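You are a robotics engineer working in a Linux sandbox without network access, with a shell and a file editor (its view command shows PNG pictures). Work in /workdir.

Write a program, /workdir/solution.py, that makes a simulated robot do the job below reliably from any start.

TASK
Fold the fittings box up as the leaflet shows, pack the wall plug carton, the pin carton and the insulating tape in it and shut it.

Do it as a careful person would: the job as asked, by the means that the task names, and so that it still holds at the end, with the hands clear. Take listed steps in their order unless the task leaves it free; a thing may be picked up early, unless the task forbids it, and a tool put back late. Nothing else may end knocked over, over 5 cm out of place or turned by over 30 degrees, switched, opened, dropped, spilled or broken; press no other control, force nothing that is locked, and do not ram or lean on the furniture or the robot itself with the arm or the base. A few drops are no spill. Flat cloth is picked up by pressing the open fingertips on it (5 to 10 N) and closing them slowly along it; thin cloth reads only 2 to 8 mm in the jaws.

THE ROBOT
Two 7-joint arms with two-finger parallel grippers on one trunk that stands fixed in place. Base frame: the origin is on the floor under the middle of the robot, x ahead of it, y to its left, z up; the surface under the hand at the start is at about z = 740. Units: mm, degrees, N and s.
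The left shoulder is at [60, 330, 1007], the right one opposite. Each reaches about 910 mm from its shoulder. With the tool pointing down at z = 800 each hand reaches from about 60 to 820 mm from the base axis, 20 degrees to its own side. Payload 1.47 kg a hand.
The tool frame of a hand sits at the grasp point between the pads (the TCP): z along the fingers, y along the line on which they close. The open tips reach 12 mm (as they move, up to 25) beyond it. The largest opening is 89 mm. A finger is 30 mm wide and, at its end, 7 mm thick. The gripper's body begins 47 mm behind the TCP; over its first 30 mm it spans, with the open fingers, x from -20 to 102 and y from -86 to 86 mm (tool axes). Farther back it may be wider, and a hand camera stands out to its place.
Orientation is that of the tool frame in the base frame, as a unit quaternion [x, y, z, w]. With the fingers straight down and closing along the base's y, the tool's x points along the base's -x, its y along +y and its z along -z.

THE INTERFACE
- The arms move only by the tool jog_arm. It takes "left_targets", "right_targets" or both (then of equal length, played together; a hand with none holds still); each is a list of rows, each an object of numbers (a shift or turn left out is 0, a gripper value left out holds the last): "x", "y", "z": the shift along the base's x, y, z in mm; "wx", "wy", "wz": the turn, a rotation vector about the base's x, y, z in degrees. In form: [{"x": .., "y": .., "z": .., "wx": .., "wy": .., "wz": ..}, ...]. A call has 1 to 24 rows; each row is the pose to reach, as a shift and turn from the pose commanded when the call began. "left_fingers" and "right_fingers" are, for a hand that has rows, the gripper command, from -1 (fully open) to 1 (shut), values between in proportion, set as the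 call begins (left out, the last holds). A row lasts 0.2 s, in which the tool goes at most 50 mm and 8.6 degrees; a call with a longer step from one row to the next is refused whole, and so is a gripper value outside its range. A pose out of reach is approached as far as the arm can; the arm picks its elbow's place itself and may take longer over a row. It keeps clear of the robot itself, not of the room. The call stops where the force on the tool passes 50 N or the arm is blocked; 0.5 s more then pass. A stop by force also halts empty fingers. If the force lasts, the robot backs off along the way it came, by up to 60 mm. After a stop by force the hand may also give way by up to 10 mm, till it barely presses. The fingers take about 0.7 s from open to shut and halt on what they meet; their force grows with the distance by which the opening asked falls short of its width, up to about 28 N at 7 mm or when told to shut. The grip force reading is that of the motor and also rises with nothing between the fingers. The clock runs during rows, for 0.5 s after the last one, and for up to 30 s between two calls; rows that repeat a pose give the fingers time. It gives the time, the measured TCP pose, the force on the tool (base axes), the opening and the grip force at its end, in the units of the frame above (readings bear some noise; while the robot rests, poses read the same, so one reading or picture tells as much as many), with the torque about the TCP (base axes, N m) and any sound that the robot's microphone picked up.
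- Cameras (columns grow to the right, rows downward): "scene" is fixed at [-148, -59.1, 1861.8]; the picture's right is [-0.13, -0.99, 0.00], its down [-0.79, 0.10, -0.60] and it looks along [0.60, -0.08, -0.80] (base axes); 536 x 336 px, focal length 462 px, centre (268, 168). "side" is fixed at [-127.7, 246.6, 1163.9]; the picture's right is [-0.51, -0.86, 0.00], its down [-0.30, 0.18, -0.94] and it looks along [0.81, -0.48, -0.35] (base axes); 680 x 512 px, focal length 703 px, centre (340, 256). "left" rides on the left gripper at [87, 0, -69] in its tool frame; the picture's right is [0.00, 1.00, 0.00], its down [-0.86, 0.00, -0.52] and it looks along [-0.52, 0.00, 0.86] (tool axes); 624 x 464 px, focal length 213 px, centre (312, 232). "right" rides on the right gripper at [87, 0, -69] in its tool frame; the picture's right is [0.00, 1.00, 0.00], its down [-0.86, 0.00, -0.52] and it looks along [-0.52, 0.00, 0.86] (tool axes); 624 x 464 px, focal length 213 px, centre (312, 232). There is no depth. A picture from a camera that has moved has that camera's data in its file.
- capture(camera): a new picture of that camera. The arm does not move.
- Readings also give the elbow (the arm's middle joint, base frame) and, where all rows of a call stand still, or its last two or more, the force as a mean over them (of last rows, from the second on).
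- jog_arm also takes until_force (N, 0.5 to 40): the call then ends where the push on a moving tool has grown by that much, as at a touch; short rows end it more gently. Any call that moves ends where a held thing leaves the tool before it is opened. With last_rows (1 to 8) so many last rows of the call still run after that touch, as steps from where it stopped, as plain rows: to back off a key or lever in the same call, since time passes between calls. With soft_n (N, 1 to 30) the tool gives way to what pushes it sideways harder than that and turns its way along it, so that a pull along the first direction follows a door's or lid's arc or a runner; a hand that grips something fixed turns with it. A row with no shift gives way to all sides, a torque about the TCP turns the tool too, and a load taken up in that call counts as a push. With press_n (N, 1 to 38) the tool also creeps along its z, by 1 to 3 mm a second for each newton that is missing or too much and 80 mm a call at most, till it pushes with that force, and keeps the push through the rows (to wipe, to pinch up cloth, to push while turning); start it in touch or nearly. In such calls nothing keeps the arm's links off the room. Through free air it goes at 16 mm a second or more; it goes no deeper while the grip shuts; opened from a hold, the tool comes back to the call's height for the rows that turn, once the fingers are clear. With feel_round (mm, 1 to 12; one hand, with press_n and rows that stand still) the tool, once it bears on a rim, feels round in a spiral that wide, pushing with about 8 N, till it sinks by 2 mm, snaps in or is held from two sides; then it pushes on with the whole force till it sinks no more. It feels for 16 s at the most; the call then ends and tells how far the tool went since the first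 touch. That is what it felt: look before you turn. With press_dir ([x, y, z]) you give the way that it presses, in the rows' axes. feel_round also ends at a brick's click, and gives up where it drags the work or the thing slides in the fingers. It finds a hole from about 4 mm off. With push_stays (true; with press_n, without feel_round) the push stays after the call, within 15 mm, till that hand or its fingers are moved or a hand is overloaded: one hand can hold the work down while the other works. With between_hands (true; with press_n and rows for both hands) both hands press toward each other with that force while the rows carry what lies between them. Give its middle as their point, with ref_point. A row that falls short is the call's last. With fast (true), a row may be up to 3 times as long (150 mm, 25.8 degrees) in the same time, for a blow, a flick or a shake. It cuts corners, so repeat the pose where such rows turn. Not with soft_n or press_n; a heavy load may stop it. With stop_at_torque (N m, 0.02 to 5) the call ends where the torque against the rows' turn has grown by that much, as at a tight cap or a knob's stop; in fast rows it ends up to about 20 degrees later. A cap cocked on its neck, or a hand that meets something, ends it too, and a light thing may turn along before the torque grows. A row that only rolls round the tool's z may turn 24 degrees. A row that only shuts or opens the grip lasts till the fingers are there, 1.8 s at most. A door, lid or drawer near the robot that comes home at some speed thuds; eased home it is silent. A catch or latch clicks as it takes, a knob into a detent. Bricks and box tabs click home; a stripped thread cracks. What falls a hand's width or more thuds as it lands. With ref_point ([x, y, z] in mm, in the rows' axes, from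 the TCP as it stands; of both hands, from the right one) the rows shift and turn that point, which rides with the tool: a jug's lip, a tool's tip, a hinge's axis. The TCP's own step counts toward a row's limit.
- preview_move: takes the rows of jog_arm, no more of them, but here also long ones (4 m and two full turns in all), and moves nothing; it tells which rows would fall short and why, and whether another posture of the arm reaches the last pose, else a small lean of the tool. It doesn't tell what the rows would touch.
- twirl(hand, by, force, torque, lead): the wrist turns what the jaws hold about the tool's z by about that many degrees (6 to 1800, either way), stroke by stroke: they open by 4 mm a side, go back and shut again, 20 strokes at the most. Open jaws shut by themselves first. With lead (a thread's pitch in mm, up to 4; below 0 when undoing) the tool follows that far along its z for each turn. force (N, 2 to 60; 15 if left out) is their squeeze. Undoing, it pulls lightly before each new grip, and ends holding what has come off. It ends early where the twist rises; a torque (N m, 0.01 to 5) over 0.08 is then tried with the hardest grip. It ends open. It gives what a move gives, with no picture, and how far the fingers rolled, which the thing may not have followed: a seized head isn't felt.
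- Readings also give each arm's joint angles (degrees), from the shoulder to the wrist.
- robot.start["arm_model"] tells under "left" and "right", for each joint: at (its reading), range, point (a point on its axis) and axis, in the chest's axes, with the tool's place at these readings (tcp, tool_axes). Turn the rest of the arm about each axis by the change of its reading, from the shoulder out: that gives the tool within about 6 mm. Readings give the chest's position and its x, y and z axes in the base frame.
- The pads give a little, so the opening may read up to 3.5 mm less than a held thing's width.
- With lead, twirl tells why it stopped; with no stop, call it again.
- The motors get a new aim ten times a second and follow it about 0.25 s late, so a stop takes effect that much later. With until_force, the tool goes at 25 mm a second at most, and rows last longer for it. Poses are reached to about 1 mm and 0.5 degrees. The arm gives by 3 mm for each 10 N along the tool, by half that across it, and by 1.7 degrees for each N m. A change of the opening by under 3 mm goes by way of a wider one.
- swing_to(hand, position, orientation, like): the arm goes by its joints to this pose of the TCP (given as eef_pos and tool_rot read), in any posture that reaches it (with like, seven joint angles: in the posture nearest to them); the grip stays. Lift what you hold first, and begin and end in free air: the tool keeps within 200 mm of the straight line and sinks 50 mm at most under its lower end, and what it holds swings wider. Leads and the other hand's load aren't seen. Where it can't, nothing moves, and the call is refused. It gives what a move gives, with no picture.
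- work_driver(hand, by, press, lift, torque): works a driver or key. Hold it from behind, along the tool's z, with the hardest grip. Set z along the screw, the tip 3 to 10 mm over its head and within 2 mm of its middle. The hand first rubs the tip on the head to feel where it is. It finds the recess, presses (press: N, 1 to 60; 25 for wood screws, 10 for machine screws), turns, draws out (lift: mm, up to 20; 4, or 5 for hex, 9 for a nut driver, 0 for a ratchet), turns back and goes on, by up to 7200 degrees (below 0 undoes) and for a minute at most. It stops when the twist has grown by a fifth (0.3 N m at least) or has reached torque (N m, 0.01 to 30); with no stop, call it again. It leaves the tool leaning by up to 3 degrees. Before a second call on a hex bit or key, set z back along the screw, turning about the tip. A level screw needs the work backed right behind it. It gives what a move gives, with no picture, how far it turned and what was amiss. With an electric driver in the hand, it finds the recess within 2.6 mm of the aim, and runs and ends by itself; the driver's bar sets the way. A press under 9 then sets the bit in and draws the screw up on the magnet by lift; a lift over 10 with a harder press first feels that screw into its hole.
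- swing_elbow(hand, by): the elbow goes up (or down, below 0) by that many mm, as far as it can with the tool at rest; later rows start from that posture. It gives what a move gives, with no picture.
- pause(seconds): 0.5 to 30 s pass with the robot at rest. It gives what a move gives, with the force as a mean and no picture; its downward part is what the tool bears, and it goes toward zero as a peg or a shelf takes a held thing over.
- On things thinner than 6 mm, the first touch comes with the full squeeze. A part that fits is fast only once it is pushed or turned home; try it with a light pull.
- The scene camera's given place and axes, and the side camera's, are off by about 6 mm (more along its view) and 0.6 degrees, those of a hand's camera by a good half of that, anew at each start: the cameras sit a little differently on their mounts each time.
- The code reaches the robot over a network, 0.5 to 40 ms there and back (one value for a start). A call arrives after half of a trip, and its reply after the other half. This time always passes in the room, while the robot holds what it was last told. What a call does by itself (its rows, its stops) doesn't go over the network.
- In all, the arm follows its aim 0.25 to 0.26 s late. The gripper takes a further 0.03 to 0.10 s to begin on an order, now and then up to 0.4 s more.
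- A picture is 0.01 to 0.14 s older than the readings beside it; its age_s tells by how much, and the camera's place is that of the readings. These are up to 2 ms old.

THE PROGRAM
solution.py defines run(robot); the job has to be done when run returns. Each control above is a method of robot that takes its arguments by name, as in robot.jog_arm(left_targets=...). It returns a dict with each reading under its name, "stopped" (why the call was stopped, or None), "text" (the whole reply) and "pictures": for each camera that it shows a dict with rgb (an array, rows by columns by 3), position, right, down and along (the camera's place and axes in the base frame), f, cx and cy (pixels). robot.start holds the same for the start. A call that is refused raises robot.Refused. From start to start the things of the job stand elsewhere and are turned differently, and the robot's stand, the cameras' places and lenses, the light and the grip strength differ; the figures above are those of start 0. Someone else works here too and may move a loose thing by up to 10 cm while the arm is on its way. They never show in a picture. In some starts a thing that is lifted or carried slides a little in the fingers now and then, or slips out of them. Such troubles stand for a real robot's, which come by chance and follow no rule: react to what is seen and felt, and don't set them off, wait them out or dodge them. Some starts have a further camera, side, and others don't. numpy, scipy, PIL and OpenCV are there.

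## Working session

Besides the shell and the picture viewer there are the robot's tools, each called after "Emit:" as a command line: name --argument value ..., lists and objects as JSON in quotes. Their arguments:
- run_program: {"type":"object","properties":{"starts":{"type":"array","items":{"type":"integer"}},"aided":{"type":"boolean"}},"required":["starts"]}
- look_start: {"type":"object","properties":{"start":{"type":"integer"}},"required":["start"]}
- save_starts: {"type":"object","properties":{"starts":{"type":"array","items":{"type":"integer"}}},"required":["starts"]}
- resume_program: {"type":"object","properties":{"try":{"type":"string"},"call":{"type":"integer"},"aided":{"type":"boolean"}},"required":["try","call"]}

Start 0 reads:
time: 0.0
left_eef_pos: [447.2, 119.5, 1021.9]
left_tool_rot: [0.0, 1.0, 0.0, 0.0]
left_ft_force: [0.5, -0.1, -0.5]
left_ft_torque: [0.0, 0.01, -0.01]
left_gripper_width: 88.8
left_gripper_force: 0.0
left_joint angles: [43.8, -7.5, -14.4, 115.8, -2.0, 71.4, -149.9]
left_elbow: [80.1, 333.5, 1305.5]
right_eef_pos: [448.0, -290.4, 986.7]
right_tool_rot: [0.0, 1.0, 0.0, 0.0]
right_ft_force: [0.6, 0.2, 0.8]
right_ft_torque: [0.01, 0.01, 0.0]
right_gripper_width: 88.7
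right_gripper_force: 0.1
right_joint angles: [78.9, -37.7, -59.8, 128.1, -33.1, 75.7, -145.7]
right_elbow: [73.9, -495.2, 1254.9]
chest position: [-0.2, -0.1, 1007.1]
chest axes: [[1.0, -0.0002, 0.0], [0.0002, 1.0, 0.0], [0.0, 0.0, 1.0]]
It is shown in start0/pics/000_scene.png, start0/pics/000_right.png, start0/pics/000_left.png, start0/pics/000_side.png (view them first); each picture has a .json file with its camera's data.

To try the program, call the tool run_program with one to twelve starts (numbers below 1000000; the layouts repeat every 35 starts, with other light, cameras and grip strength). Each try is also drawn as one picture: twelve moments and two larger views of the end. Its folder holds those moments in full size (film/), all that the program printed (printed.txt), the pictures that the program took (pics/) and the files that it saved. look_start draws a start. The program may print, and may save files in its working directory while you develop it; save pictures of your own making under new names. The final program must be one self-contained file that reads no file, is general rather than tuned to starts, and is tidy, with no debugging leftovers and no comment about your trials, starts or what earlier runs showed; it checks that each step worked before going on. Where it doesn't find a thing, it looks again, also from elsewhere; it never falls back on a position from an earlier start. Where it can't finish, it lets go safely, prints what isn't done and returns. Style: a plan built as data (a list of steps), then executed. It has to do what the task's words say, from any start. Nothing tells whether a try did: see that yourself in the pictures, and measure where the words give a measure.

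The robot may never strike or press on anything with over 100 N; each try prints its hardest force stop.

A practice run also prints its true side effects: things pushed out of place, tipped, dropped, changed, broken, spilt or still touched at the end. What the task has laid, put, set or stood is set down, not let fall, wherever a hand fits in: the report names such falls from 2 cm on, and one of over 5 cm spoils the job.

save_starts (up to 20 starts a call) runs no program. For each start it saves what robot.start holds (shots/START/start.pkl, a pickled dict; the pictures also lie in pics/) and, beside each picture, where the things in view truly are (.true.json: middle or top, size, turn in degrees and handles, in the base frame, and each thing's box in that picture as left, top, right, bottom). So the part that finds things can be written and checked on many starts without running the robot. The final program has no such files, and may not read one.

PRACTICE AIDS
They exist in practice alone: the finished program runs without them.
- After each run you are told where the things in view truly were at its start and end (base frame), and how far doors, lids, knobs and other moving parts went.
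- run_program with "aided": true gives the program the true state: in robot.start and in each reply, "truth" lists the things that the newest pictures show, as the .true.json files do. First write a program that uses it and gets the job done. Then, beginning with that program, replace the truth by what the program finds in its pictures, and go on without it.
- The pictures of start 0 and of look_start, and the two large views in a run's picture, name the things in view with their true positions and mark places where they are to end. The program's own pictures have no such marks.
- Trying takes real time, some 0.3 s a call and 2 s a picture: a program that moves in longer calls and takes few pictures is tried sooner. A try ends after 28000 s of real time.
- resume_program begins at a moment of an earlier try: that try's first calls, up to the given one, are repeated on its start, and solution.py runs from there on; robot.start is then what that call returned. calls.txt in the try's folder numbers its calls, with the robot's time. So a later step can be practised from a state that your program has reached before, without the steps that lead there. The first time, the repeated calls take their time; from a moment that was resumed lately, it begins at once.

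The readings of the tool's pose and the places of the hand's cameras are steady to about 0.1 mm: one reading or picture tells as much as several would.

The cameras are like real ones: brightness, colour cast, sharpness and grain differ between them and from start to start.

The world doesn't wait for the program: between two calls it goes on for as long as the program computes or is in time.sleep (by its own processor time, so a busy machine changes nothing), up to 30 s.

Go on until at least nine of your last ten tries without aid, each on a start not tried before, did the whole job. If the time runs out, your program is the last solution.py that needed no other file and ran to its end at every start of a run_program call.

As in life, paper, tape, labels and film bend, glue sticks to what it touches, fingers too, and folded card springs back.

```bash
cd /workdir; ls -laR . | head -50; cat start0/pics/*.json; nproc; free -g; python3 -V
```

```text
.:
total 16
drwxr-xr-x  4 agent agent 4096 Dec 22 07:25 .
drwxr-xr-x 22 root  root  4096 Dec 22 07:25 ..
drwxr-xr-x  2 agent agent 4096 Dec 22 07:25 pics
drwxr-xr-x  3 agent agent 4096 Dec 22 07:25 start0

./pics:
total 8
drwxr-xr-x 2 agent agent 4096 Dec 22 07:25 .
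drwxr-xr-x 4 agent agent 4096 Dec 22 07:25 ..

./start0:
total 12
drwxr-xr-x 3 agent agent 4096 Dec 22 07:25 .
drwxr-xr-x 4 agent agent 4096 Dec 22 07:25 ..
drwxr-xr-x 2 agent agent 4096 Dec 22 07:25 pics

./start0/pics:
total 1548
drwxr-xr-x 2 agent agent   4096 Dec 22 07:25 .
drwxr-xr-x 3 agent agent   4096 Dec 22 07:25 ..
-rw-r--r-- 1 agent agent    195 Jan  1  1970 000_left.json
-rw-r--r-- 1 agent agent 376430 Jan  1  1970 000_left.png
-rw-r--r-- 1 agent agent    194 Jan  1  1970 000_right.json
-rw-r--r-- 1 agent agent 409804 Jan  1  1970 000_right.png
-rw-r--r-- 1 agent agent    198 Jan  1  1970 000_scene.json
-rw-r--r-- 1 agent agent 280650 Jan  1  1970 000_scene.png
-rw-r--r-- 1 agent agent    196 Jan  1  1970 000_side.json
-rw-r--r-- 1 agent agent 485119 Jan  1  1970 000_side.png
{"position": [360.3, 119.7, 1090.9], "right": [-0.0002, 1.0, -0.0002], "down": [0.8557, 0.0002, 0.5175], "along": [0.5175, -0.0001, -0.8557], "f": 213.4, "cx": 312.0, "cy": 232.0, "age_s": 0.028}{"position": [361.9, -289.8, 1057.2], "right": [-0.0003, 1.0, -0.0003], "down": [0.8554, 0.0004, 0.518], "along": [0.518, -0.0002, -0.8554], "f": 213.4, "cx": 312.0, "cy": 232.0, "age_s": 0.016}{"position": [-148.0, -59.1, 1861.8], "right": [-0.1303, -0.9915, 0.0], "down": [-0.7925, 0.1041, -0.6009], "along": [0.5958, -0.0783, -0.7993], "f": 461.6, "cx": 268.0, "cy": 168.0, "age_s": 0.088}{"position": [-127.7, 246.6, 1163.9], "right": [-0.5104, -0.86, 0.0], "down": [-0.2979, 0.1768, -0.9381], "along": [0.8067, -0.4788, -0.3464], "f": 703.4, "cx": 340.0, "cy": 256.0, "age_s": 0.109}2
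               total        used        free      shared  buff/cache   available
Mem:               3           0           3           0           0           3
Swap:              0           0           0
Python 3.13.15
```

View /workdir/start0/pics/000_scene.png

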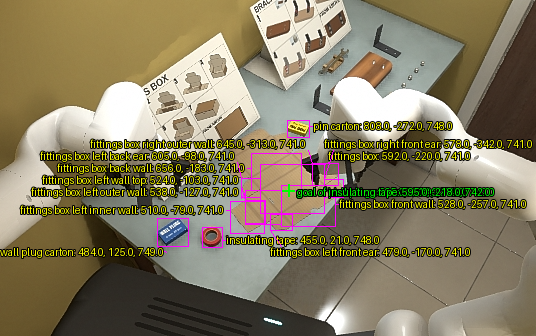

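View /workdir/start0/pics/000_right.png

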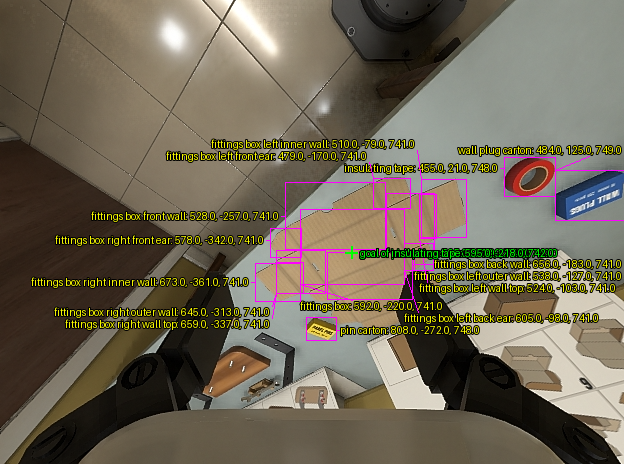

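View /workdir/start0/pics/000_left.png

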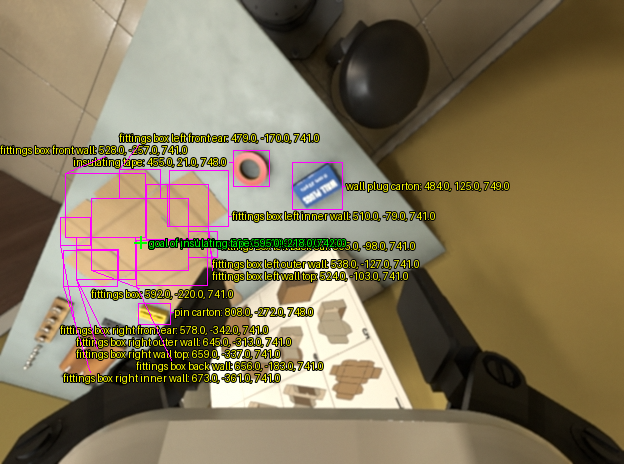

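View /workdir/start0/pics/000_side.png

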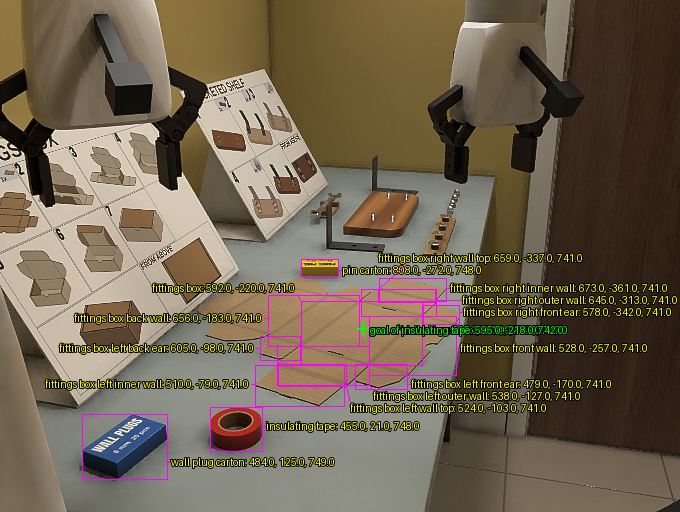

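Emit:
save_starts --starts '[0,1,2,3,4,5,6,7,8,9,10,11,12,13,14,15,16,17,18,19]'

```text
shots/0: start.pkl, pics/000_scene.true.json, pics/000_right.true.json, pics/000_left.true.json, pics/000_side.true.json
shots/1: start.pkl, pics/000_scene.true.json, pics/000_right.true.json, pics/000_left.true.json, pics/000_side.true.json
shots/2: start.pkl, pics/000_scene.true.json, pics/000_right.true.json, pics/000_left.true.json, pics/000_side.true.json
shots/3: start.pkl, pics/000_scene.true.json, pics/000_right.true.json, pics/000_left.true.json, pics/000_side.true.json
shots/4: start.pkl, pics/000_scene.true.json, pics/000_right.true.json, pics/000_left.true.json, pics/000_side.true.json
shots/5: start.pkl, pics/000_scene.true.json, pics/000_right.true.json, pics/000_left.true.json, pics/000_side.true.json
shots/6: start.pkl, pics/000_scene.true.json, pics/000_right.true.json, pics/000_left.true.json, pics/000_side.true.json
shots/7: start.pkl, pics/000_scene.true.json, pics/000_right.true.json, pics/000_left.true.json, pics/000_side.true.json
shots/8: start.pkl, pics/000_scene.true.json, pics/000_right.true.json, pics/000_left.true.json, pics/000_side.true.json
shots/9: start.pkl, pics/000_scene.true.json, pics/000_right.true.json, pics/000_left.true.json, pics/000_side.true.json
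shots/10: start.pkl, pics/000_scene.true.json, pics/000_right.true.json, pics/000_left.true.json, pics/000_side.true.json
shots/11: start.pkl, pics/000_scene.true.json, pics/000_right.true.json, pics/000_left.true.json, pics/000_side.true.json
shots/12: start.pkl, pics/000_scene.true.json, pics/000_right.true.json, pics/000_left.true.json, pics/000_side.true.json
shots/13: start.pkl, pics/000_scene.true.json, pics/000_right.true.json, pics/000_left.true.json, pics/000_side.true.json
shots/14: start.pkl, pics/000_scene.true.json, pics/000_right.true.json, pics/000_left.true.json, pics/000_side.true.json
shots/15: start.pkl, pics/000_scene.true.json, pics/000_right.true.json, pics/000_left.true.json, pics/000_side.true.json
shots/16: start.pkl, pics/000_scene.true.json, pics/000_right.true.json, pics/000_left.true.json, pics/000_side.true.json
shots/17: start.pkl, pics/000_scene.true.json, pics/000_right.true.json, pics/000_left.true.json, pics/000_side.true.json
shots/18: start.pkl, pics/000_scene.true.json, pics/000_right.true.json, pics/000_left.true.json, pics/000_side.true.json
shots/19: start.pkl, pics/000_scene.true.json, pics/000_right.true.json, pics/000_left.true.json, pics/000_side.true.json
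```

```bash
cd /workdir; ls -R shots/0; cat shots/0/pics/000_side.true.json; echo; python3 -c "
import pickle
d=pickle.load(open('shots/0/start.pkl','rb'))
for k,v in d.items():
    if k!='pictures': print(k,':',v)
print({k:list(v.keys()) for k,v in d['pictures'].items()})
"
```

```text
shots/0:
pics
start.pkl

shots/0/pics:
000_left.json
000_left.png
000_left.true.json
000_right.json
000_right.png
000_right.true.json
000_scene.json
000_scene.png
000_scene.true.json
000_side.json
000_side.png
000_side.true.json
{"time_s": 0.0, "things": [{"name": "fittings box", "centre": [592.0, -220.0, 741.0], "size": [161.0, 97.0, 2.0], "yaw": -60.0, "tilt": 0, "foot_top_z": [740.0, 742.0], "box": [301, 301, 422, 365]}, {"name": "wall plug carton", "centre": [484.0, 125.0, 749.0], "size": [70.0, 44.0, 18.0], "yaw": -57.0, "tilt": 0, "foot_top_z": [740.0, 758.0], "box": [82, 414, 167, 479]}, {"name": "fittings box inside", "top": [595.0, -218.0, 742.0], "size": [122.0, 71.0], "yaw": -60.0}, {"name": "pin carton", "centre": [808.0, -272.0, 748.0], "size": [60.0, 36.0, 17.0], "yaw": 60.0, "tilt": 0, "foot_top_z": [740.0, 757.0], "box": [301, 259, 338, 276]}, {"name": "insulating tape", "centre": [455.0, 21.0, 748.0], "size": [52.0, 52.0, 17.0], "yaw": 78.0, "tilt": 0, "foot_top_z": [740.0, 757.0], "box": [210, 407, 262, 451]}, {"name": "fittings box front wall", "centre": [528.0, -257.0, 741.0], "moves": "turns", "axis": [-0.5, 0.87, 0.0], "pivot": [550.0, -244.0, 741.0], "now": 0.0, "shut_open": [90.0, 0.0], "box": [369, 316, 456, 375]}, {"name": "fittings box left front ear", "centre": [479.0, -170.0, 741.0], "handles": [[475.0, -155.0, 741.0]], "moves": "turns", "axis": [0.87, 0.5, 0.0], "pivot": [488.0, -189.0, 741.0], "now": -0.0, "shut_open": [90.0, 0.0], "box": [355, 364, 407, 389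]}, {"name": "fittings box right front ear", "centre": [578.0, -342.0, 741.0], "handles": [[589.0, -354.0, 741.0]], "moves": "turns", "axis": [-0.87, -0.5, 0.0], "pivot": [566.0, -325.0, 741.0], "now": -0.0, "shut_open": [90.0, 0.0], "box": [423, 305, 459, 324]}, {"name": "fittings box left outer wall", "centre": [538.0, -127.0, 741.0], "moves": "turns", "axis": [0.87, 0.5, 0.0], "pivot": [551.0, -150.0, 741.0], "now": -0.0, "shut_open": [90.0, 0.0], "box": [277, 346, 369, 385]}, {"name": "fittings box right outer wall", "centre": [645.0, -313.0, 741.0], "moves": "turns", "axis": [-0.87, -0.5, 0.0], "pivot": [632.0, -290.0, 741.0], "now": -0.0, "shut_open": [90.0, 0.0], "box": [361, 289, 436, 316]}, {"name": "fittings box left wall top", "centre": [524.0, -103.0, 741.0], "moves": "turns", "axis": [0.87, 0.5, 0.0], "pivot": [526.0, -105.0, 741.0], "now": -0.0, "shut_open": [90.0, 0.0], "box": [278, 364, 346, 386]}, {"name": "fittings box right wall top", "centre": [659.0, -337.0, 741.0], "moves": "turns", "axis": [-0.87, -0.5, 0.0], "pivot": [658.0, -335.0, 741.0], "now": -0.0, "shut_open": [90.0, 0.0], "box": [378, 289, 435, 302]}, {"name": "fittings box left inner wall", "centre": [510.0, -79.0, 741.0], "handles": [[502.0, -63.0, 741.0]], "moves": "turns", "axis": [0.87, 0.5, 0.0], "pivot": [523.0, -101.0, 741.0], "now": -0.0, "shut_open": [90.0, 0.0], "box": [255, 365, 344, 406]}, {"name": "fittings box back wall", "centre": [656.0, -183.0, 741.0], "moves": "turns", "axis": [0.5, -0.87, 0.0], "pivot": [634.0, -196.0, 741.0], "now": -0.0, "shut_open": [90.0, 0.0], "box": [268, 295, 359, 346]}, {"name": "fittings box right inner wall", "centre": [673.0, -361.0, 741.0], "handles": [[682.0, -377.0, 741.0]], "moves": "turns", "axis": [-0.87, -0.5, 0.0], "pivot": [660.0, -339.0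, 741.0], "now": -0.0, "shut_open": [90.0, 0.0], "box": [379, 278, 446, 301]}, {"name": "fittings box left back ear", "centre": [605.0, -98.0, 741.0], "handles": [[594.0, -86.0, 741.0]], "moves": "turns", "axis": [0.87, 0.5, 0.0], "pivot": [618.0, -115.0, 741.0], "now": 0.0, "shut_open": [90.0, 0.0], "box": [260, 336, 300, 360]}]}
stopped : None
text : time: 0.0
left_eef_pos: [447.2, 119.5, 1021.9]
left_tool_rot: [0.0, 1.0, 0.0, 0.0]
left_ft_force: [0.5, -0.1, -0.5]
left_ft_torque: [0.0, 0.01, -0.01]
left_gripper_width: 88.8
left_gripper_force: 0.0
left_joint angles: [43.8, -7.5, -14.4, 115.8, -2.0, 71.4, -149.9]
left_elbow: [80.1, 333.5, 1305.5]
right_eef_pos: [448.0, -290.4, 986.7]
right_tool_rot: [0.0, 1.0, 0.0, 0.0]
right_ft_force: [0.6, 0.2, 0.8]
right_ft_torque: [0.01, 0.01, 0.0]
right_gripper_width: 88.7
right_gripper_force: 0.1
right_joint angles: [78.9, -37.7, -59.8, 128.1, -33.1, 75.7, -145.7]
right_elbow: [73.9, -495.2, 1254.9]
chest position: [-0.2, -0.1, 1007.1]
chest axes: [[1.0, -0.0002, 0.0], [0.0002, 1.0, 0.0], [0.0, 0.0, 1.0]]
time : 0.0
left_eef_pos : [447.2, 119.5, 1021.9]
left_tool_rot : [0.0, 1.0, 0.0, 0.0]
left_ft_force : [0.5, -0.1, -0.5]
left_ft_torque : [0.0, 0.01, -0.01]
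left_gripper_width : 88.8
left_gripper_force : 0.0
left_joint angles : [43.8, -7.5, -14.4, 115.8, -2.0, 71.4, -149.9]
left_elbow : [80.1, 333.5, 1305.5]
right_eef_pos : [448.0, -290.4, 986.7]
right_tool_rot : [0.0, 1.0, 0.0, 0.0]
right_ft_force : [0.6, 0.2, 0.8]
right_ft_torque : [0.01, 0.01, 0.0]
right_gripper_width : 88.7
right_gripper_force : 0.1
right_joint angles : [78.9, -37.7, -59.8, 128.1, -33.1, 75.7, -145.7]
right_elbow : [73.9, -495.2, 1254.9]
chest position : [-0.2, -0.1, 1007.1]
chest axes : [[1.0, -0.0002, 0.0], [0.0002, 1.0, 0.0], [0.0, 0.0, 1.0]]
arm_model : {'left': {'at': [43.82, -7.49, -14.41, 115.82, -1.97, 71.44, -149.87], 'range': [[-175.0, 175.0], [-116.0, 118.0], [-175.0, 175.0], [-3.0, 181.0], [-175.0, 175.0], [-95.0, 178.0], [-175.0, 175.0]], 'point': [[60.0, 330.0, 0.0], [60.0, 330.0, 0.0], [32.5, 356.4, 290.5], [77.9, 330.9, 297.1], [381.3, 157.8, 261.6], [381.3, 157.8, 261.6], [447.0, 119.6, 164.6]], 'axis': [[0.0, 0.0, -1.0], [0.6924, 0.7215, 0.0], [0.094, -0.0902, -0.9915], [0.4926, 0.8697, -0.0324], [-0.8198, 0.4762, 0.3182], [0.5023, 0.8647, 0.0001], [-0.0001, -0.0001, 1.0]], 'slides': [False, False, False, False, False, False, False], 'tcp': [447.0, 119.6, 14.8], 'tool_axes': [[-1.0, 0.0004, -0.0001], [0.0004, 1.0, 0.0001], [0.0001, 0.0001, -1.0]]}, 'right': {'at': [78.87, -37.71, -59.85, 128.11, -33.1, 75.72, -145.68], 'range': [[-175.0, 175.0], [-116.0, 118.0], [-175.0, 175.0], [-3.0, 181.0], [-175.0, 175.0], [-95.0, 178.0], [-175.0, 175.0]], 'point': [[60.0, -330.0, 0.0], [60.0, -330.0, 0.0], [25.4, -505.8, 231.8], [74.0, -494.1, 247.9], [385.3, -333.1, 226.4], [385.3, -333.1, 226.4], [448.1, -290.3, 129.5]], 'axis': [[0.0, 0.0, 1.0], [-0.9812, 0.193, 0.0], [-0.1181, -0.6001, 0.7912], [-0.3608, 0.7682, 0.5289], [0.8008, 0.5459, -0.2465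], [-0.5634, 0.8262, -0.0005], [0.0004, -0.0003, -1.0]], 'slides': [False, False, False, False, False, False, False], 'tcp': [448.2, -290.4, -20.3], 'tool_axes': [[-1.0, 0.0006, -0.0004], [0.0006, 1.0, -0.0003], [0.0004, -0.0003, -1.0]]}}
{'scene': ['position', 'right', 'down', 'along', 'f', 'cx', 'cy', 'age_s', 'rgb'], 'right': ['position', 'right', 'down', 'along', 'f', 'cx', 'cy', 'age_s', 'rgb'], 'left': ['position', 'right', 'down', 'along', 'f', 'cx', 'cy', 'age_s', 'rgb'], 'side': ['position', 'right', 'down', 'along', 'f', 'cx', 'cy', 'age_s', 'rgb']}
```

Emit:
save_starts --starts '[20,21,22,23,24,25,26,27,28,29,30,31,32,33,34]'

```text
shots/20: start.pkl, pics/000_scene.true.json, pics/000_right.true.json, pics/000_left.true.json, pics/000_side.true.json
shots/21: start.pkl, pics/000_scene.true.json, pics/000_right.true.json, pics/000_left.true.json, pics/000_side.true.json
shots/22: start.pkl, pics/000_scene.true.json, pics/000_right.true.json, pics/000_left.true.json, pics/000_side.true.json
shots/23: start.pkl, pics/000_scene.true.json, pics/000_right.true.json, pics/000_left.true.json, pics/000_side.true.json
shots/24: start.pkl, pics/000_scene.true.json, pics/000_right.true.json, pics/000_left.true.json, pics/000_side.true.json
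shots/25: start.pkl, pics/000_scene.true.json, pics/000_right.true.json, pics/000_left.true.json, pics/000_side.true.json
shots/26: start.pkl, pics/000_scene.true.json, pics/000_right.true.json, pics/000_left.true.json, pics/000_side.true.json
shots/27: start.pkl, pics/000_scene.true.json, pics/000_right.true.json, pics/000_left.true.json, pics/000_side.true.json
shots/28: start.pkl, pics/000_scene.true.json, pics/000_right.true.json, pics/000_left.true.json, pics/000_side.true.json
shots/29: start.pkl, pics/000_scene.true.json, pics/000_right.true.json, pics/000_left.true.json, pics/000_side.true.json
shots/30: start.pkl, pics/000_scene.true.json, pics/000_right.true.json, pics/000_left.true.json, pics/000_side.true.json
shots/31: start.pkl, pics/000_scene.true.json, pics/000_right.true.json, pics/000_left.true.json, pics/000_side.true.json
shots/32: start.pkl, pics/000_scene.true.json, pics/000_right.true.json, pics/000_left.true.json, pics/000_side.true.json
shots/33: start.pkl, pics/000_scene.true.json, pics/000_right.true.json, pics/000_left.true.json, pics/000_side.true.json
shots/34: start.pkl, pics/000_scene.true.json, pics/000_right.true.json, pics/000_left.true.json, pics/000_side.true.json
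```

```bash
cd /workdir; mkdir -p w; cat > w/lib0.py <<'E'
import pickle, json, glob, os, numpy as np, cv2
def load(s): return pickle.load(open(f'/workdir/shots/{s}/start.pkl','rb'))
def truth(s):
    T={}
    for f in glob.glob(f'/workdir/shots/{s}/pics/*.true.json'):
        for t in json.load(open(f))['things']: T[t['name']]=t
    return T
E
python3 - <<'E'
import sys; sys.path.insert(0,'w')
from lib0 import *
names=set()
for s in range(35):
    T=truth(s); d=load(s); names|=set(T)
    b=T.get('fittings box')
    def f(n):
        t=T.get(n)
        if not t: return 'NONE'
        a=np.radians(b['yaw']); dv=np.array(t['centre'][:2])-b['centre'][:2]
        return f"{t['centre'][:2]} uv({dv@[np.cos(a),np.sin(a)]:.0f},{dv@[-np.sin(a),np.cos(a)]:.0f}) {t['size']} {t['yaw']}"
    print(s,b['centre'],b['size'],b['yaw'],list(d['pictures']),d['left_eef_pos'],d['right_eef_pos'])
    print('    ',f('wall plug carton'),'|',f('pin carton'),'|',f('insulating tape'))
print(sorted(names))
E
```

```text
0 [592.0, -220.0, 741.0] [161.0, 97.0, 2.0] -60.0 ['scene', 'right', 'left', 'side'] [447.2, 119.5, 1021.9] [448.0, -290.4, 986.7]
     [484.0, 125.0] uv(-353,79) [70.0, 44.0, 18.0] -57.0 | [808.0, -272.0] uv(153,161) [60.0, 36.0, 17.0] 60.0 | [455.0, 21.0] uv(-277,2) [52.0, 52.0, 17.0] 78.0
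1 [575.0, -197.0, 741.0] [161.0, 97.0, 2.0] -43.0 ['scene', 'right', 'left', 'side'] [455.9, 79.2, 992.9] [402.1, -229.4, 1048.4]
     [474.0, 30.0] uv(-229,97) [70.0, 44.0, 18.0] -161.0 | [877.0, -255.0] uv(260,164) [60.0, 36.0, 17.0] 26.0 | [569.0, 96.0] uv(-204,210) [52.0, 52.0, 17.0] 166.0
2 [584.0, 12.0, 741.0] [161.0, 97.0, 2.0] -91.0 ['scene', 'right', 'left', 'side'] [404.1, 225.5, 1073.3] [444.9, -127.5, 980.7]
     [789.0, 210.0] uv(-202,202) [70.0, 44.0, 18.0] 81.0 | [793.0, -242.0] uv(250,213) [60.0, 36.0, 17.0] -41.0 | [672.0, 275.0] uv(-264,83) [52.0, 52.0, 17.0] 79.0
3 [617.0, 18.0, 741.0] [161.0, 97.0, 2.0] -77.0 ['scene', 'right', 'left', 'side'] [452.8, 212.8, 1071.1] [449.9, -108.1, 1052.7]
     [774.0, 318.0] uv(-257,220) [70.0, 44.0, 18.0] -96.0 | [713.0, -204.0] uv(238,44) [60.0, 36.0, 17.0] -21.0 | [625.0, 261.0] uv(-235,62) [52.0, 52.0, 17.0] -72.0
4 [551.0, -139.0, 741.0] [161.0, 97.0, 2.0] -29.0 ['scene', 'right', 'left', 'side'] [437.7, 150.3, 1046.2] [477.3, -301.8, 1023.2]
     [520.0, 159.0] uv(-172,246) [70.0, 44.0, 18.0] -156.0 | [898.0, -147.0] uv(307,161) [60.0, 36.0, 17.0] -108.0 | [444.0, 94.0] uv(-207,152) [52.0, 52.0, 17.0] -163.0
5 [584.0, -100.0, 741.0] [161.0, 97.0, 2.0] -83.0 ['scene', 'right', 'left', 'side'] [447.1, 119.0, 998.9] [428.4, -175.2, 1055.1]
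     [512.0, 147.0] uv(-254,-41) [70.0, 44.0, 18.0] 21.0 | [801.0, -147.0] uv(73,210) [60.0, 36.0, 17.0] 23.0 | [440.0, 55.0] uv(-171,-124) [52.0, 52.0, 17.0] 42.0
6 [572.0, -157.0, 741.0] [161.0, 97.0, 2.0] -66.0 ['scene', 'right', 'left', 'side'] [370.4, 126.7, 1072.1] [531.6, -346.6, 1010.5]
     [577.0, 173.0] uv(-299,139) [70.0, 44.0, 18.0] -72.0 | [837.0, -320.0] uv(257,176) [60.0, 36.0, 17.0] 124.0 | [447.0, 52.0] uv(-242,-29) [52.0, 52.0, 17.0] 167.0
7 [485.0, -53.0, 741.0] [161.0, 97.0, 2.0] -81.0 ['scene', 'right', 'left', 'side'] [586.9, 212.5, 979.3] [430.1, -170.6, 1037.1]
     [569.0, 109.0] uv(-147,108) [70.0, 44.0, 18.0] 41.0 | [845.0, -177.0] uv(179,336) [60.0, 36.0, 17.0] -92.0 | [419.0, 135.0] uv(-196,-36) [52.0, 52.0, 17.0] -168.0
8 [591.0, -179.0, 741.0] [161.0, 97.0, 2.0] -77.0 ['scene', 'right', 'left', 'side'] [602.3, 189.0, 978.7] [427.0, -265.6, 999.4]
     [586.0, 88.0] uv(-261,55) [70.0, 44.0, 18.0] 44.0 | [863.0, -161.0] uv(44,269) [60.0, 36.0, 17.0] -144.0 | [479.0, 159.0] uv(-355,-33) [52.0, 52.0, 17.0] 133.0
9 [527.0, -83.0, 741.0] [161.0, 97.0, 2.0] -84.0 ['scene', 'right', 'left', 'side'] [439.4, 145.8, 1055.0] [491.7, -289.2, 984.4]
     [575.0, 154.0] uv(-231,73) [70.0, 44.0, 18.0] 127.0 | [837.0, -288.0] uv(236,287) [60.0, 36.0, 17.0] 122.0 | [513.0, 270.0] uv(-353,23) [52.0, 52.0, 17.0] -80.0
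10 [639.0, -222.0, 741.0] [161.0, 97.0, 2.0] -26.0 ['scene', 'right', 'left', 'side'] [450.7, 105.4, 971.0] [400.0, -287.3, 1046.3]
     [560.0, 21.0] uv(-178,184) [70.0, 44.0, 18.0] -146.0 | [872.0, -353.0] uv(267,-16) [60.0, 36.0, 17.0] 80.0 | [510.0, 109.0] uv(-261,241) [52.0, 52.0, 17.0] 171.0
11 [517.0, -190.0, 741.0] [161.0, 97.0, 2.0] -39.0 ['scene', 'right', 'left', 'side'] [457.9, 67.6, 1036.7] [417.1, -364.2, 1068.3]
     [570.0, 87.0] uv(-133,249) [70.0, 44.0, 18.0] -69.0 | [873.0, -329.0] uv(364,116) [60.0, 36.0, 17.0] -147.0 | [477.0, 38.0] uv(-175,152) [52.0, 52.0, 17.0] -164.0
12 [518.0, -145.0, 741.0] [161.0, 97.0, 2.0] -82.0 ['scene', 'right', 'left', 'side'] [452.0, 98.5, 1017.4] [514.5, -381.7, 1008.7]
     [465.0, 135.0] uv(-285,-14) [70.0, 44.0, 18.0] -46.0 | [800.0, -216.0] uv(110,269) [60.0, 36.0, 17.0] -71.0 | [313.0, -18.0] uv(-154,-185) [52.0, 52.0, 17.0] 77.0
13 [556.0, 262.0, 741.0] [161.0, 97.0, 2.0] 5.0 ['scene', 'right', 'left', 'side'] [423.4, 481.0, 1013.8] [455.1, 84.8, 978.5]
     [333.0, 290.0] uv(-220,47) [70.0, 44.0, 18.0] 35.0 | [873.0, 481.0] uv(335,191) [60.0, 36.0, 17.0] -61.0 | [311.0, 379.0] uv(-234,138) [52.0, 52.0, 17.0] 33.0
14 [517.0, -151.0, 741.0] [161.0, 97.0, 2.0] -66.0 ['scene', 'right', 'left', 'side'] [448.5, 115.1, 983.9] [410.0, -214.7, 1047.4]
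     [326.0, -1.0] uv(-215,-113) [70.0, 44.0, 18.0] -141.0 | [882.0, -228.0] uv(219,302) [60.0, 36.0, 17.0] -142.0 | [499.0, 132.0] uv(-266,99) [52.0, 52.0, 17.0] 10.0
15 [553.0, -164.0, 741.0] [161.0, 97.0, 2.0] -73.0 ['scene', 'right', 'left', 'side'] [455.1, 84.9, 1002.7] [444.7, -307.4, 1043.3]
     [511.0, 50.0] uv(-217,22) [70.0, 44.0, 18.0] -64.0 | [807.0, -283.0] uv(188,208) [60.0, 36.0, 17.0] -89.0 | [485.0, 179.0] uv(-348,35) [52.0, 52.0, 17.0] -30.0
16 [519.0, -115.0, 741.0] [161.0, 97.0, 2.0] -56.0 ['scene', 'right', 'left', 'side'] [421.6, 190.9, 1047.7] [432.8, -163.7, 1022.9]
     [481.0, 120.0] uv(-216,100) [70.0, 44.0, 18.0] -86.0 | [897.0, -170.0] uv(257,283) [60.0, 36.0, 17.0] 75.0 | [524.0, 208.0] uv(-265,185) [52.0, 52.0, 17.0] 75.0
17 [566.0, -92.0, 741.0] [161.0, 97.0, 2.0] -66.0 ['scene', 'right', 'left', 'side'] [448.6, 113.7, 975.1] [429.8, -171.6, 1049.5]
     [392.0, 85.0] uv(-232,-87) [70.0, 44.0, 18.0] 133.0 | [823.0, -201.0] uv(204,190) [60.0, 36.0, 17.0] -98.0 | [548.0, 164.0] uv(-241,88) [52.0, 52.0, 17.0] -32.0
18 [493.0, -105.0, 741.0] [161.0, 97.0, 2.0] -48.0 ['scene', 'right', 'left', 'side'] [611.4, 224.4, 971.6] [432.7, -233.4, 1022.4]
     [550.0, 200.0] uv(-189,246) [70.0, 44.0, 18.0] -178.0 | [881.0, -171.0] uv(309,244) [60.0, 36.0, 17.0] -167.0 | [459.0, 113.0] uv(-185,121) [52.0, 52.0, 17.0] -137.0
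19 [539.0, -199.0, 741.0] [161.0, 97.0, 2.0] -24.0 ['scene', 'right', 'left', 'side'] [447.6, 116.6, 991.7] [416.0, -315.3, 1048.6]
     [465.0, 35.0] uv(-163,184) [70.0, 44.0, 18.0] 36.0 | [863.0, -334.0] uv(351,8) [60.0, 36.0, 17.0] 10.0 | [540.0, 124.0] uv(-130,295) [52.0, 52.0, 17.0] 103.0
20 [603.0, -55.0, 741.0] [161.0, 97.0, 2.0] -111.0 ['scene', 'right', 'left', 'side'] [446.1, 123.3, 980.8] [400.6, -231.7, 1050.2]
     [770.0, 94.0] uv(-199,103) [70.0, 44.0, 18.0] -11.0 | [736.0, -352.0] uv(230,231) [60.0, 36.0, 17.0] 118.0 | [662.0, 176.0] uv(-237,-28) [52.0, 52.0, 17.0] -150.0
21 [596.0, -26.0, 741.0] [161.0, 97.0, 2.0] -90.0 ['scene', 'right', 'left', 'side'] [410.3, 213.8, 1081.0] [434.8, -158.4, 1009.6]
     [745.0, 224.0] uv(-250,149) [70.0, 44.0, 18.0] 44.0 | [730.0, -273.0] uv(247,134) [60.0, 36.0, 17.0] -117.0 | [637.0, 209.0] uv(-235,41) [52.0, 52.0, 17.0] 174.0
22 [596.0, -184.0, 741.0] [161.0, 97.0, 2.0] -19.0 ['scene', 'right', 'left', 'side'] [439.5, 144.6, 1065.4] [439.8, -261.7, 1072.1]
     [515.0, 103.0] uv(-170,245) [70.0, 44.0, 18.0] 124.0 | [816.0, -196.0] uv(212,60) [60.0, 36.0, 17.0] -72.0 | [449.0, 10.0] uv(-202,136) [52.0, 52.0, 17.0] 5.0
23 [509.0, -53.0, 741.0] [161.0, 97.0, 2.0] -27.0 ['scene', 'right', 'left', 'side'] [437.8, 149.7, 988.3] [549.4, -209.6, 972.7]
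     [588.0, 142.0] uv(-18,210) [70.0, 44.0, 18.0] 73.0 | [845.0, -135.0] uv(337,79) [60.0, 36.0, 17.0] 168.0 | [536.0, 232.0] uv(-105,266) [52.0, 52.0, 17.0] -142.0
24 [551.0, -164.0, 741.0] [161.0, 97.0, 2.0] -62.0 ['scene', 'right', 'left', 'side'] [443.2, 132.6, 992.1] [421.7, -324.7, 1019.3]
     [352.0, -36.0] uv(-206,-116) [70.0, 44.0, 18.0] -157.0 | [797.0, -291.0] uv(228,158) [60.0, 36.0, 17.0] -22.0 | [518.0, 180.0] uv(-319,132) [52.0, 52.0, 17.0] 52.0
25 [599.0, -241.0, 741.0] [161.0, 97.0, 2.0] -68.0 ['scene', 'right', 'left', 'side'] [462.1, 25.8, 1072.7] [441.8, -399.6, 1045.9]
     [635.0, -11.0] uv(-200,120) [70.0, 44.0, 18.0] 44.0 | [795.0, -265.0] uv(96,173) [60.0, 36.0, 17.0] -166.0 | [460.0, -52.0] uv(-227,-58) [52.0, 52.0, 17.0] -157.0
26 [635.0, -262.0, 741.0] [161.0, 97.0, 2.0] -41.0 ['scene', 'right', 'left', 'side'] [457.9, 66.1, 1002.7] [457.7, -375.3, 985.5]
     [618.0, 13.0] uv(-193,196) [70.0, 44.0, 18.0] 61.0 | [840.0, -261.0] uv(154,135) [60.0, 36.0, 17.0] -48.0 | [557.0, -58.0] uv(-193,103) [52.0, 52.0, 17.0] 22.0
27 [538.0, -137.0, 741.0] [161.0, 97.0, 2.0] -51.0 ['scene', 'right', 'left', 'side'] [377.1, 105.0, 1073.7] [430.0, -170.9, 1053.6]
     [522.0, 113.0] uv(-204,145) [70.0, 44.0, 18.0] -44.0 | [876.0, -188.0] uv(252,231) [60.0, 36.0, 17.0] 31.0 | [551.0, 251.0] uv(-293,254) [52.0, 52.0, 17.0] -9.0
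28 [543.0, -106.0, 741.0] [161.0, 97.0, 2.0] -61.0 ['scene', 'right', 'left', 'side'] [455.5, 204.7, 991.5] [480.8, -196.9, 980.3]
     [583.0, 235.0] uv(-279,200) [70.0, 44.0, 18.0] -76.0 | [783.0, -182.0] uv(183,173) [60.0, 36.0, 17.0] -174.0 | [460.0, 141.0] uv(-256,47) [52.0, 52.0, 17.0] 148.0
29 [494.0, -88.0, 741.0] [161.0, 97.0, 2.0] -71.0 ['scene', 'right', 'left', 'side'] [430.1, 170.9, 1041.4] [506.7, -219.9, 984.4]
     [442.0, 77.0] uv(-173,5) [70.0, 44.0, 18.0] -105.0 | [875.0, -199.0] uv(229,324) [60.0, 36.0, 17.0] 18.0 | [553.0, 135.0] uv(-192,128) [52.0, 52.0, 17.0] -97.0
30 [560.0, -182.0, 741.0] [161.0, 97.0, 2.0] -74.0 ['scene', 'right', 'left', 'side'] [453.8, 90.4, 975.8] [429.2, -369.1, 1040.1]
     [382.0, -13.0] uv(-212,-125) [70.0, 44.0, 18.0] 59.0 | [869.0, -318.0] uv(216,260) [60.0, 36.0, 17.0] -129.0 | [530.0, 0.0] uv(-183,21) [52.0, 52.0, 17.0] -37.0
31 [603.0, -82.0, 741.0] [161.0, 97.0, 2.0] -10.0 ['scene', 'right', 'left', 'side'] [453.5, 195.0, 982.2] [429.9, -171.6, 1014.4]
     [604.0, 256.0] uv(-58,333) [70.0, 44.0, 18.0] -70.0 | [816.0, -307.0] uv(249,-185) [60.0, 36.0, 17.0] 113.0 | [515.0, 186.0] uv(-133,249) [52.0, 52.0, 17.0] -5.0
32 [569.0, -141.0, 741.0] [161.0, 97.0, 2.0] -33.0 ['scene', 'right', 'left', 'side'] [445.2, 126.5, 1062.0] [485.8, -256.7, 1000.5]
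     [540.0, 140.0] uv(-177,220) [70.0, 44.0, 18.0] 54.0 | [868.0, -277.0] uv(325,49) [60.0, 36.0, 17.0] 163.0 | [473.0, 81.0] uv(-201,134) [52.0, 52.0, 17.0] 66.0
33 [572.0, -180.0, 741.0] [161.0, 97.0, 2.0] -69.0 ['scene', 'right', 'left', 'side'] [389.4, 40.5, 1081.0] [505.9, -342.0, 1046.7]
     [557.0, 70.0] uv(-239,76) [70.0, 44.0, 18.0] -67.0 | [782.0, -298.0] uv(185,154) [60.0, 36.0, 17.0] -169.0 | [379.0, -79.0] uv(-163,-144) [52.0, 52.0, 17.0] 86.0
34 [516.0, -188.0, 741.0] [161.0, 97.0, 2.0] -58.0 ['scene', 'right', 'left', 'side'] [388.3, 50.8, 1048.5] [503.3, -350.0, 990.6]
     [509.0, 18.0] uv(-178,103) [70.0, 44.0, 18.0] 131.0 | [780.0, -250.0] uv(192,191) [60.0, 36.0, 17.0] -180.0 | [494.0, 154.0] uv(-302,163) [52.0, 52.0, 17.0] -97.0
['box leaflet', 'fittings box', 'fittings box back wall', 'fittings box front wall', 'fittings box inside', 'fittings box left back ear', 'fittings box left front ear', 'fittings box left inner wall', 'fittings box left lid wing', 'fittings box left outer wall', 'fittings box left wall top', 'fittings box lid', 'fittings box right back ear', 'fittings box right front ear', 'fittings box right inner wall', 'fittings box right lid wing', 'fittings box right outer wall', 'fittings box right wall top', 'fittings box tuck flap', 'insulating tape', 'pin carton', 'wall plug carton', 'wide washer']
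```

```bash
cd /workdir; python3 - <<'E'
import sys; sys.path.insert(0,'w')
from lib0 import *
ims=[cv2.resize(load(s)['pictures']['scene']['rgb'],(536,336)) for s in range(12)]
g=np.vstack([np.hstack(ims[i*3:i*3+3]) for i in range(4)])
cv2.imwrite('w/a.png',g[...,::-1])
im=load(0)['pictures']['side']['rgb']
cv2.imwrite('w/b.png',cv2.resize(im,None,fx=2.2,fy=2.2,interpolation=cv2.INTER_CUBIC)[...,::-1])
E
```

```text
(no output)
```

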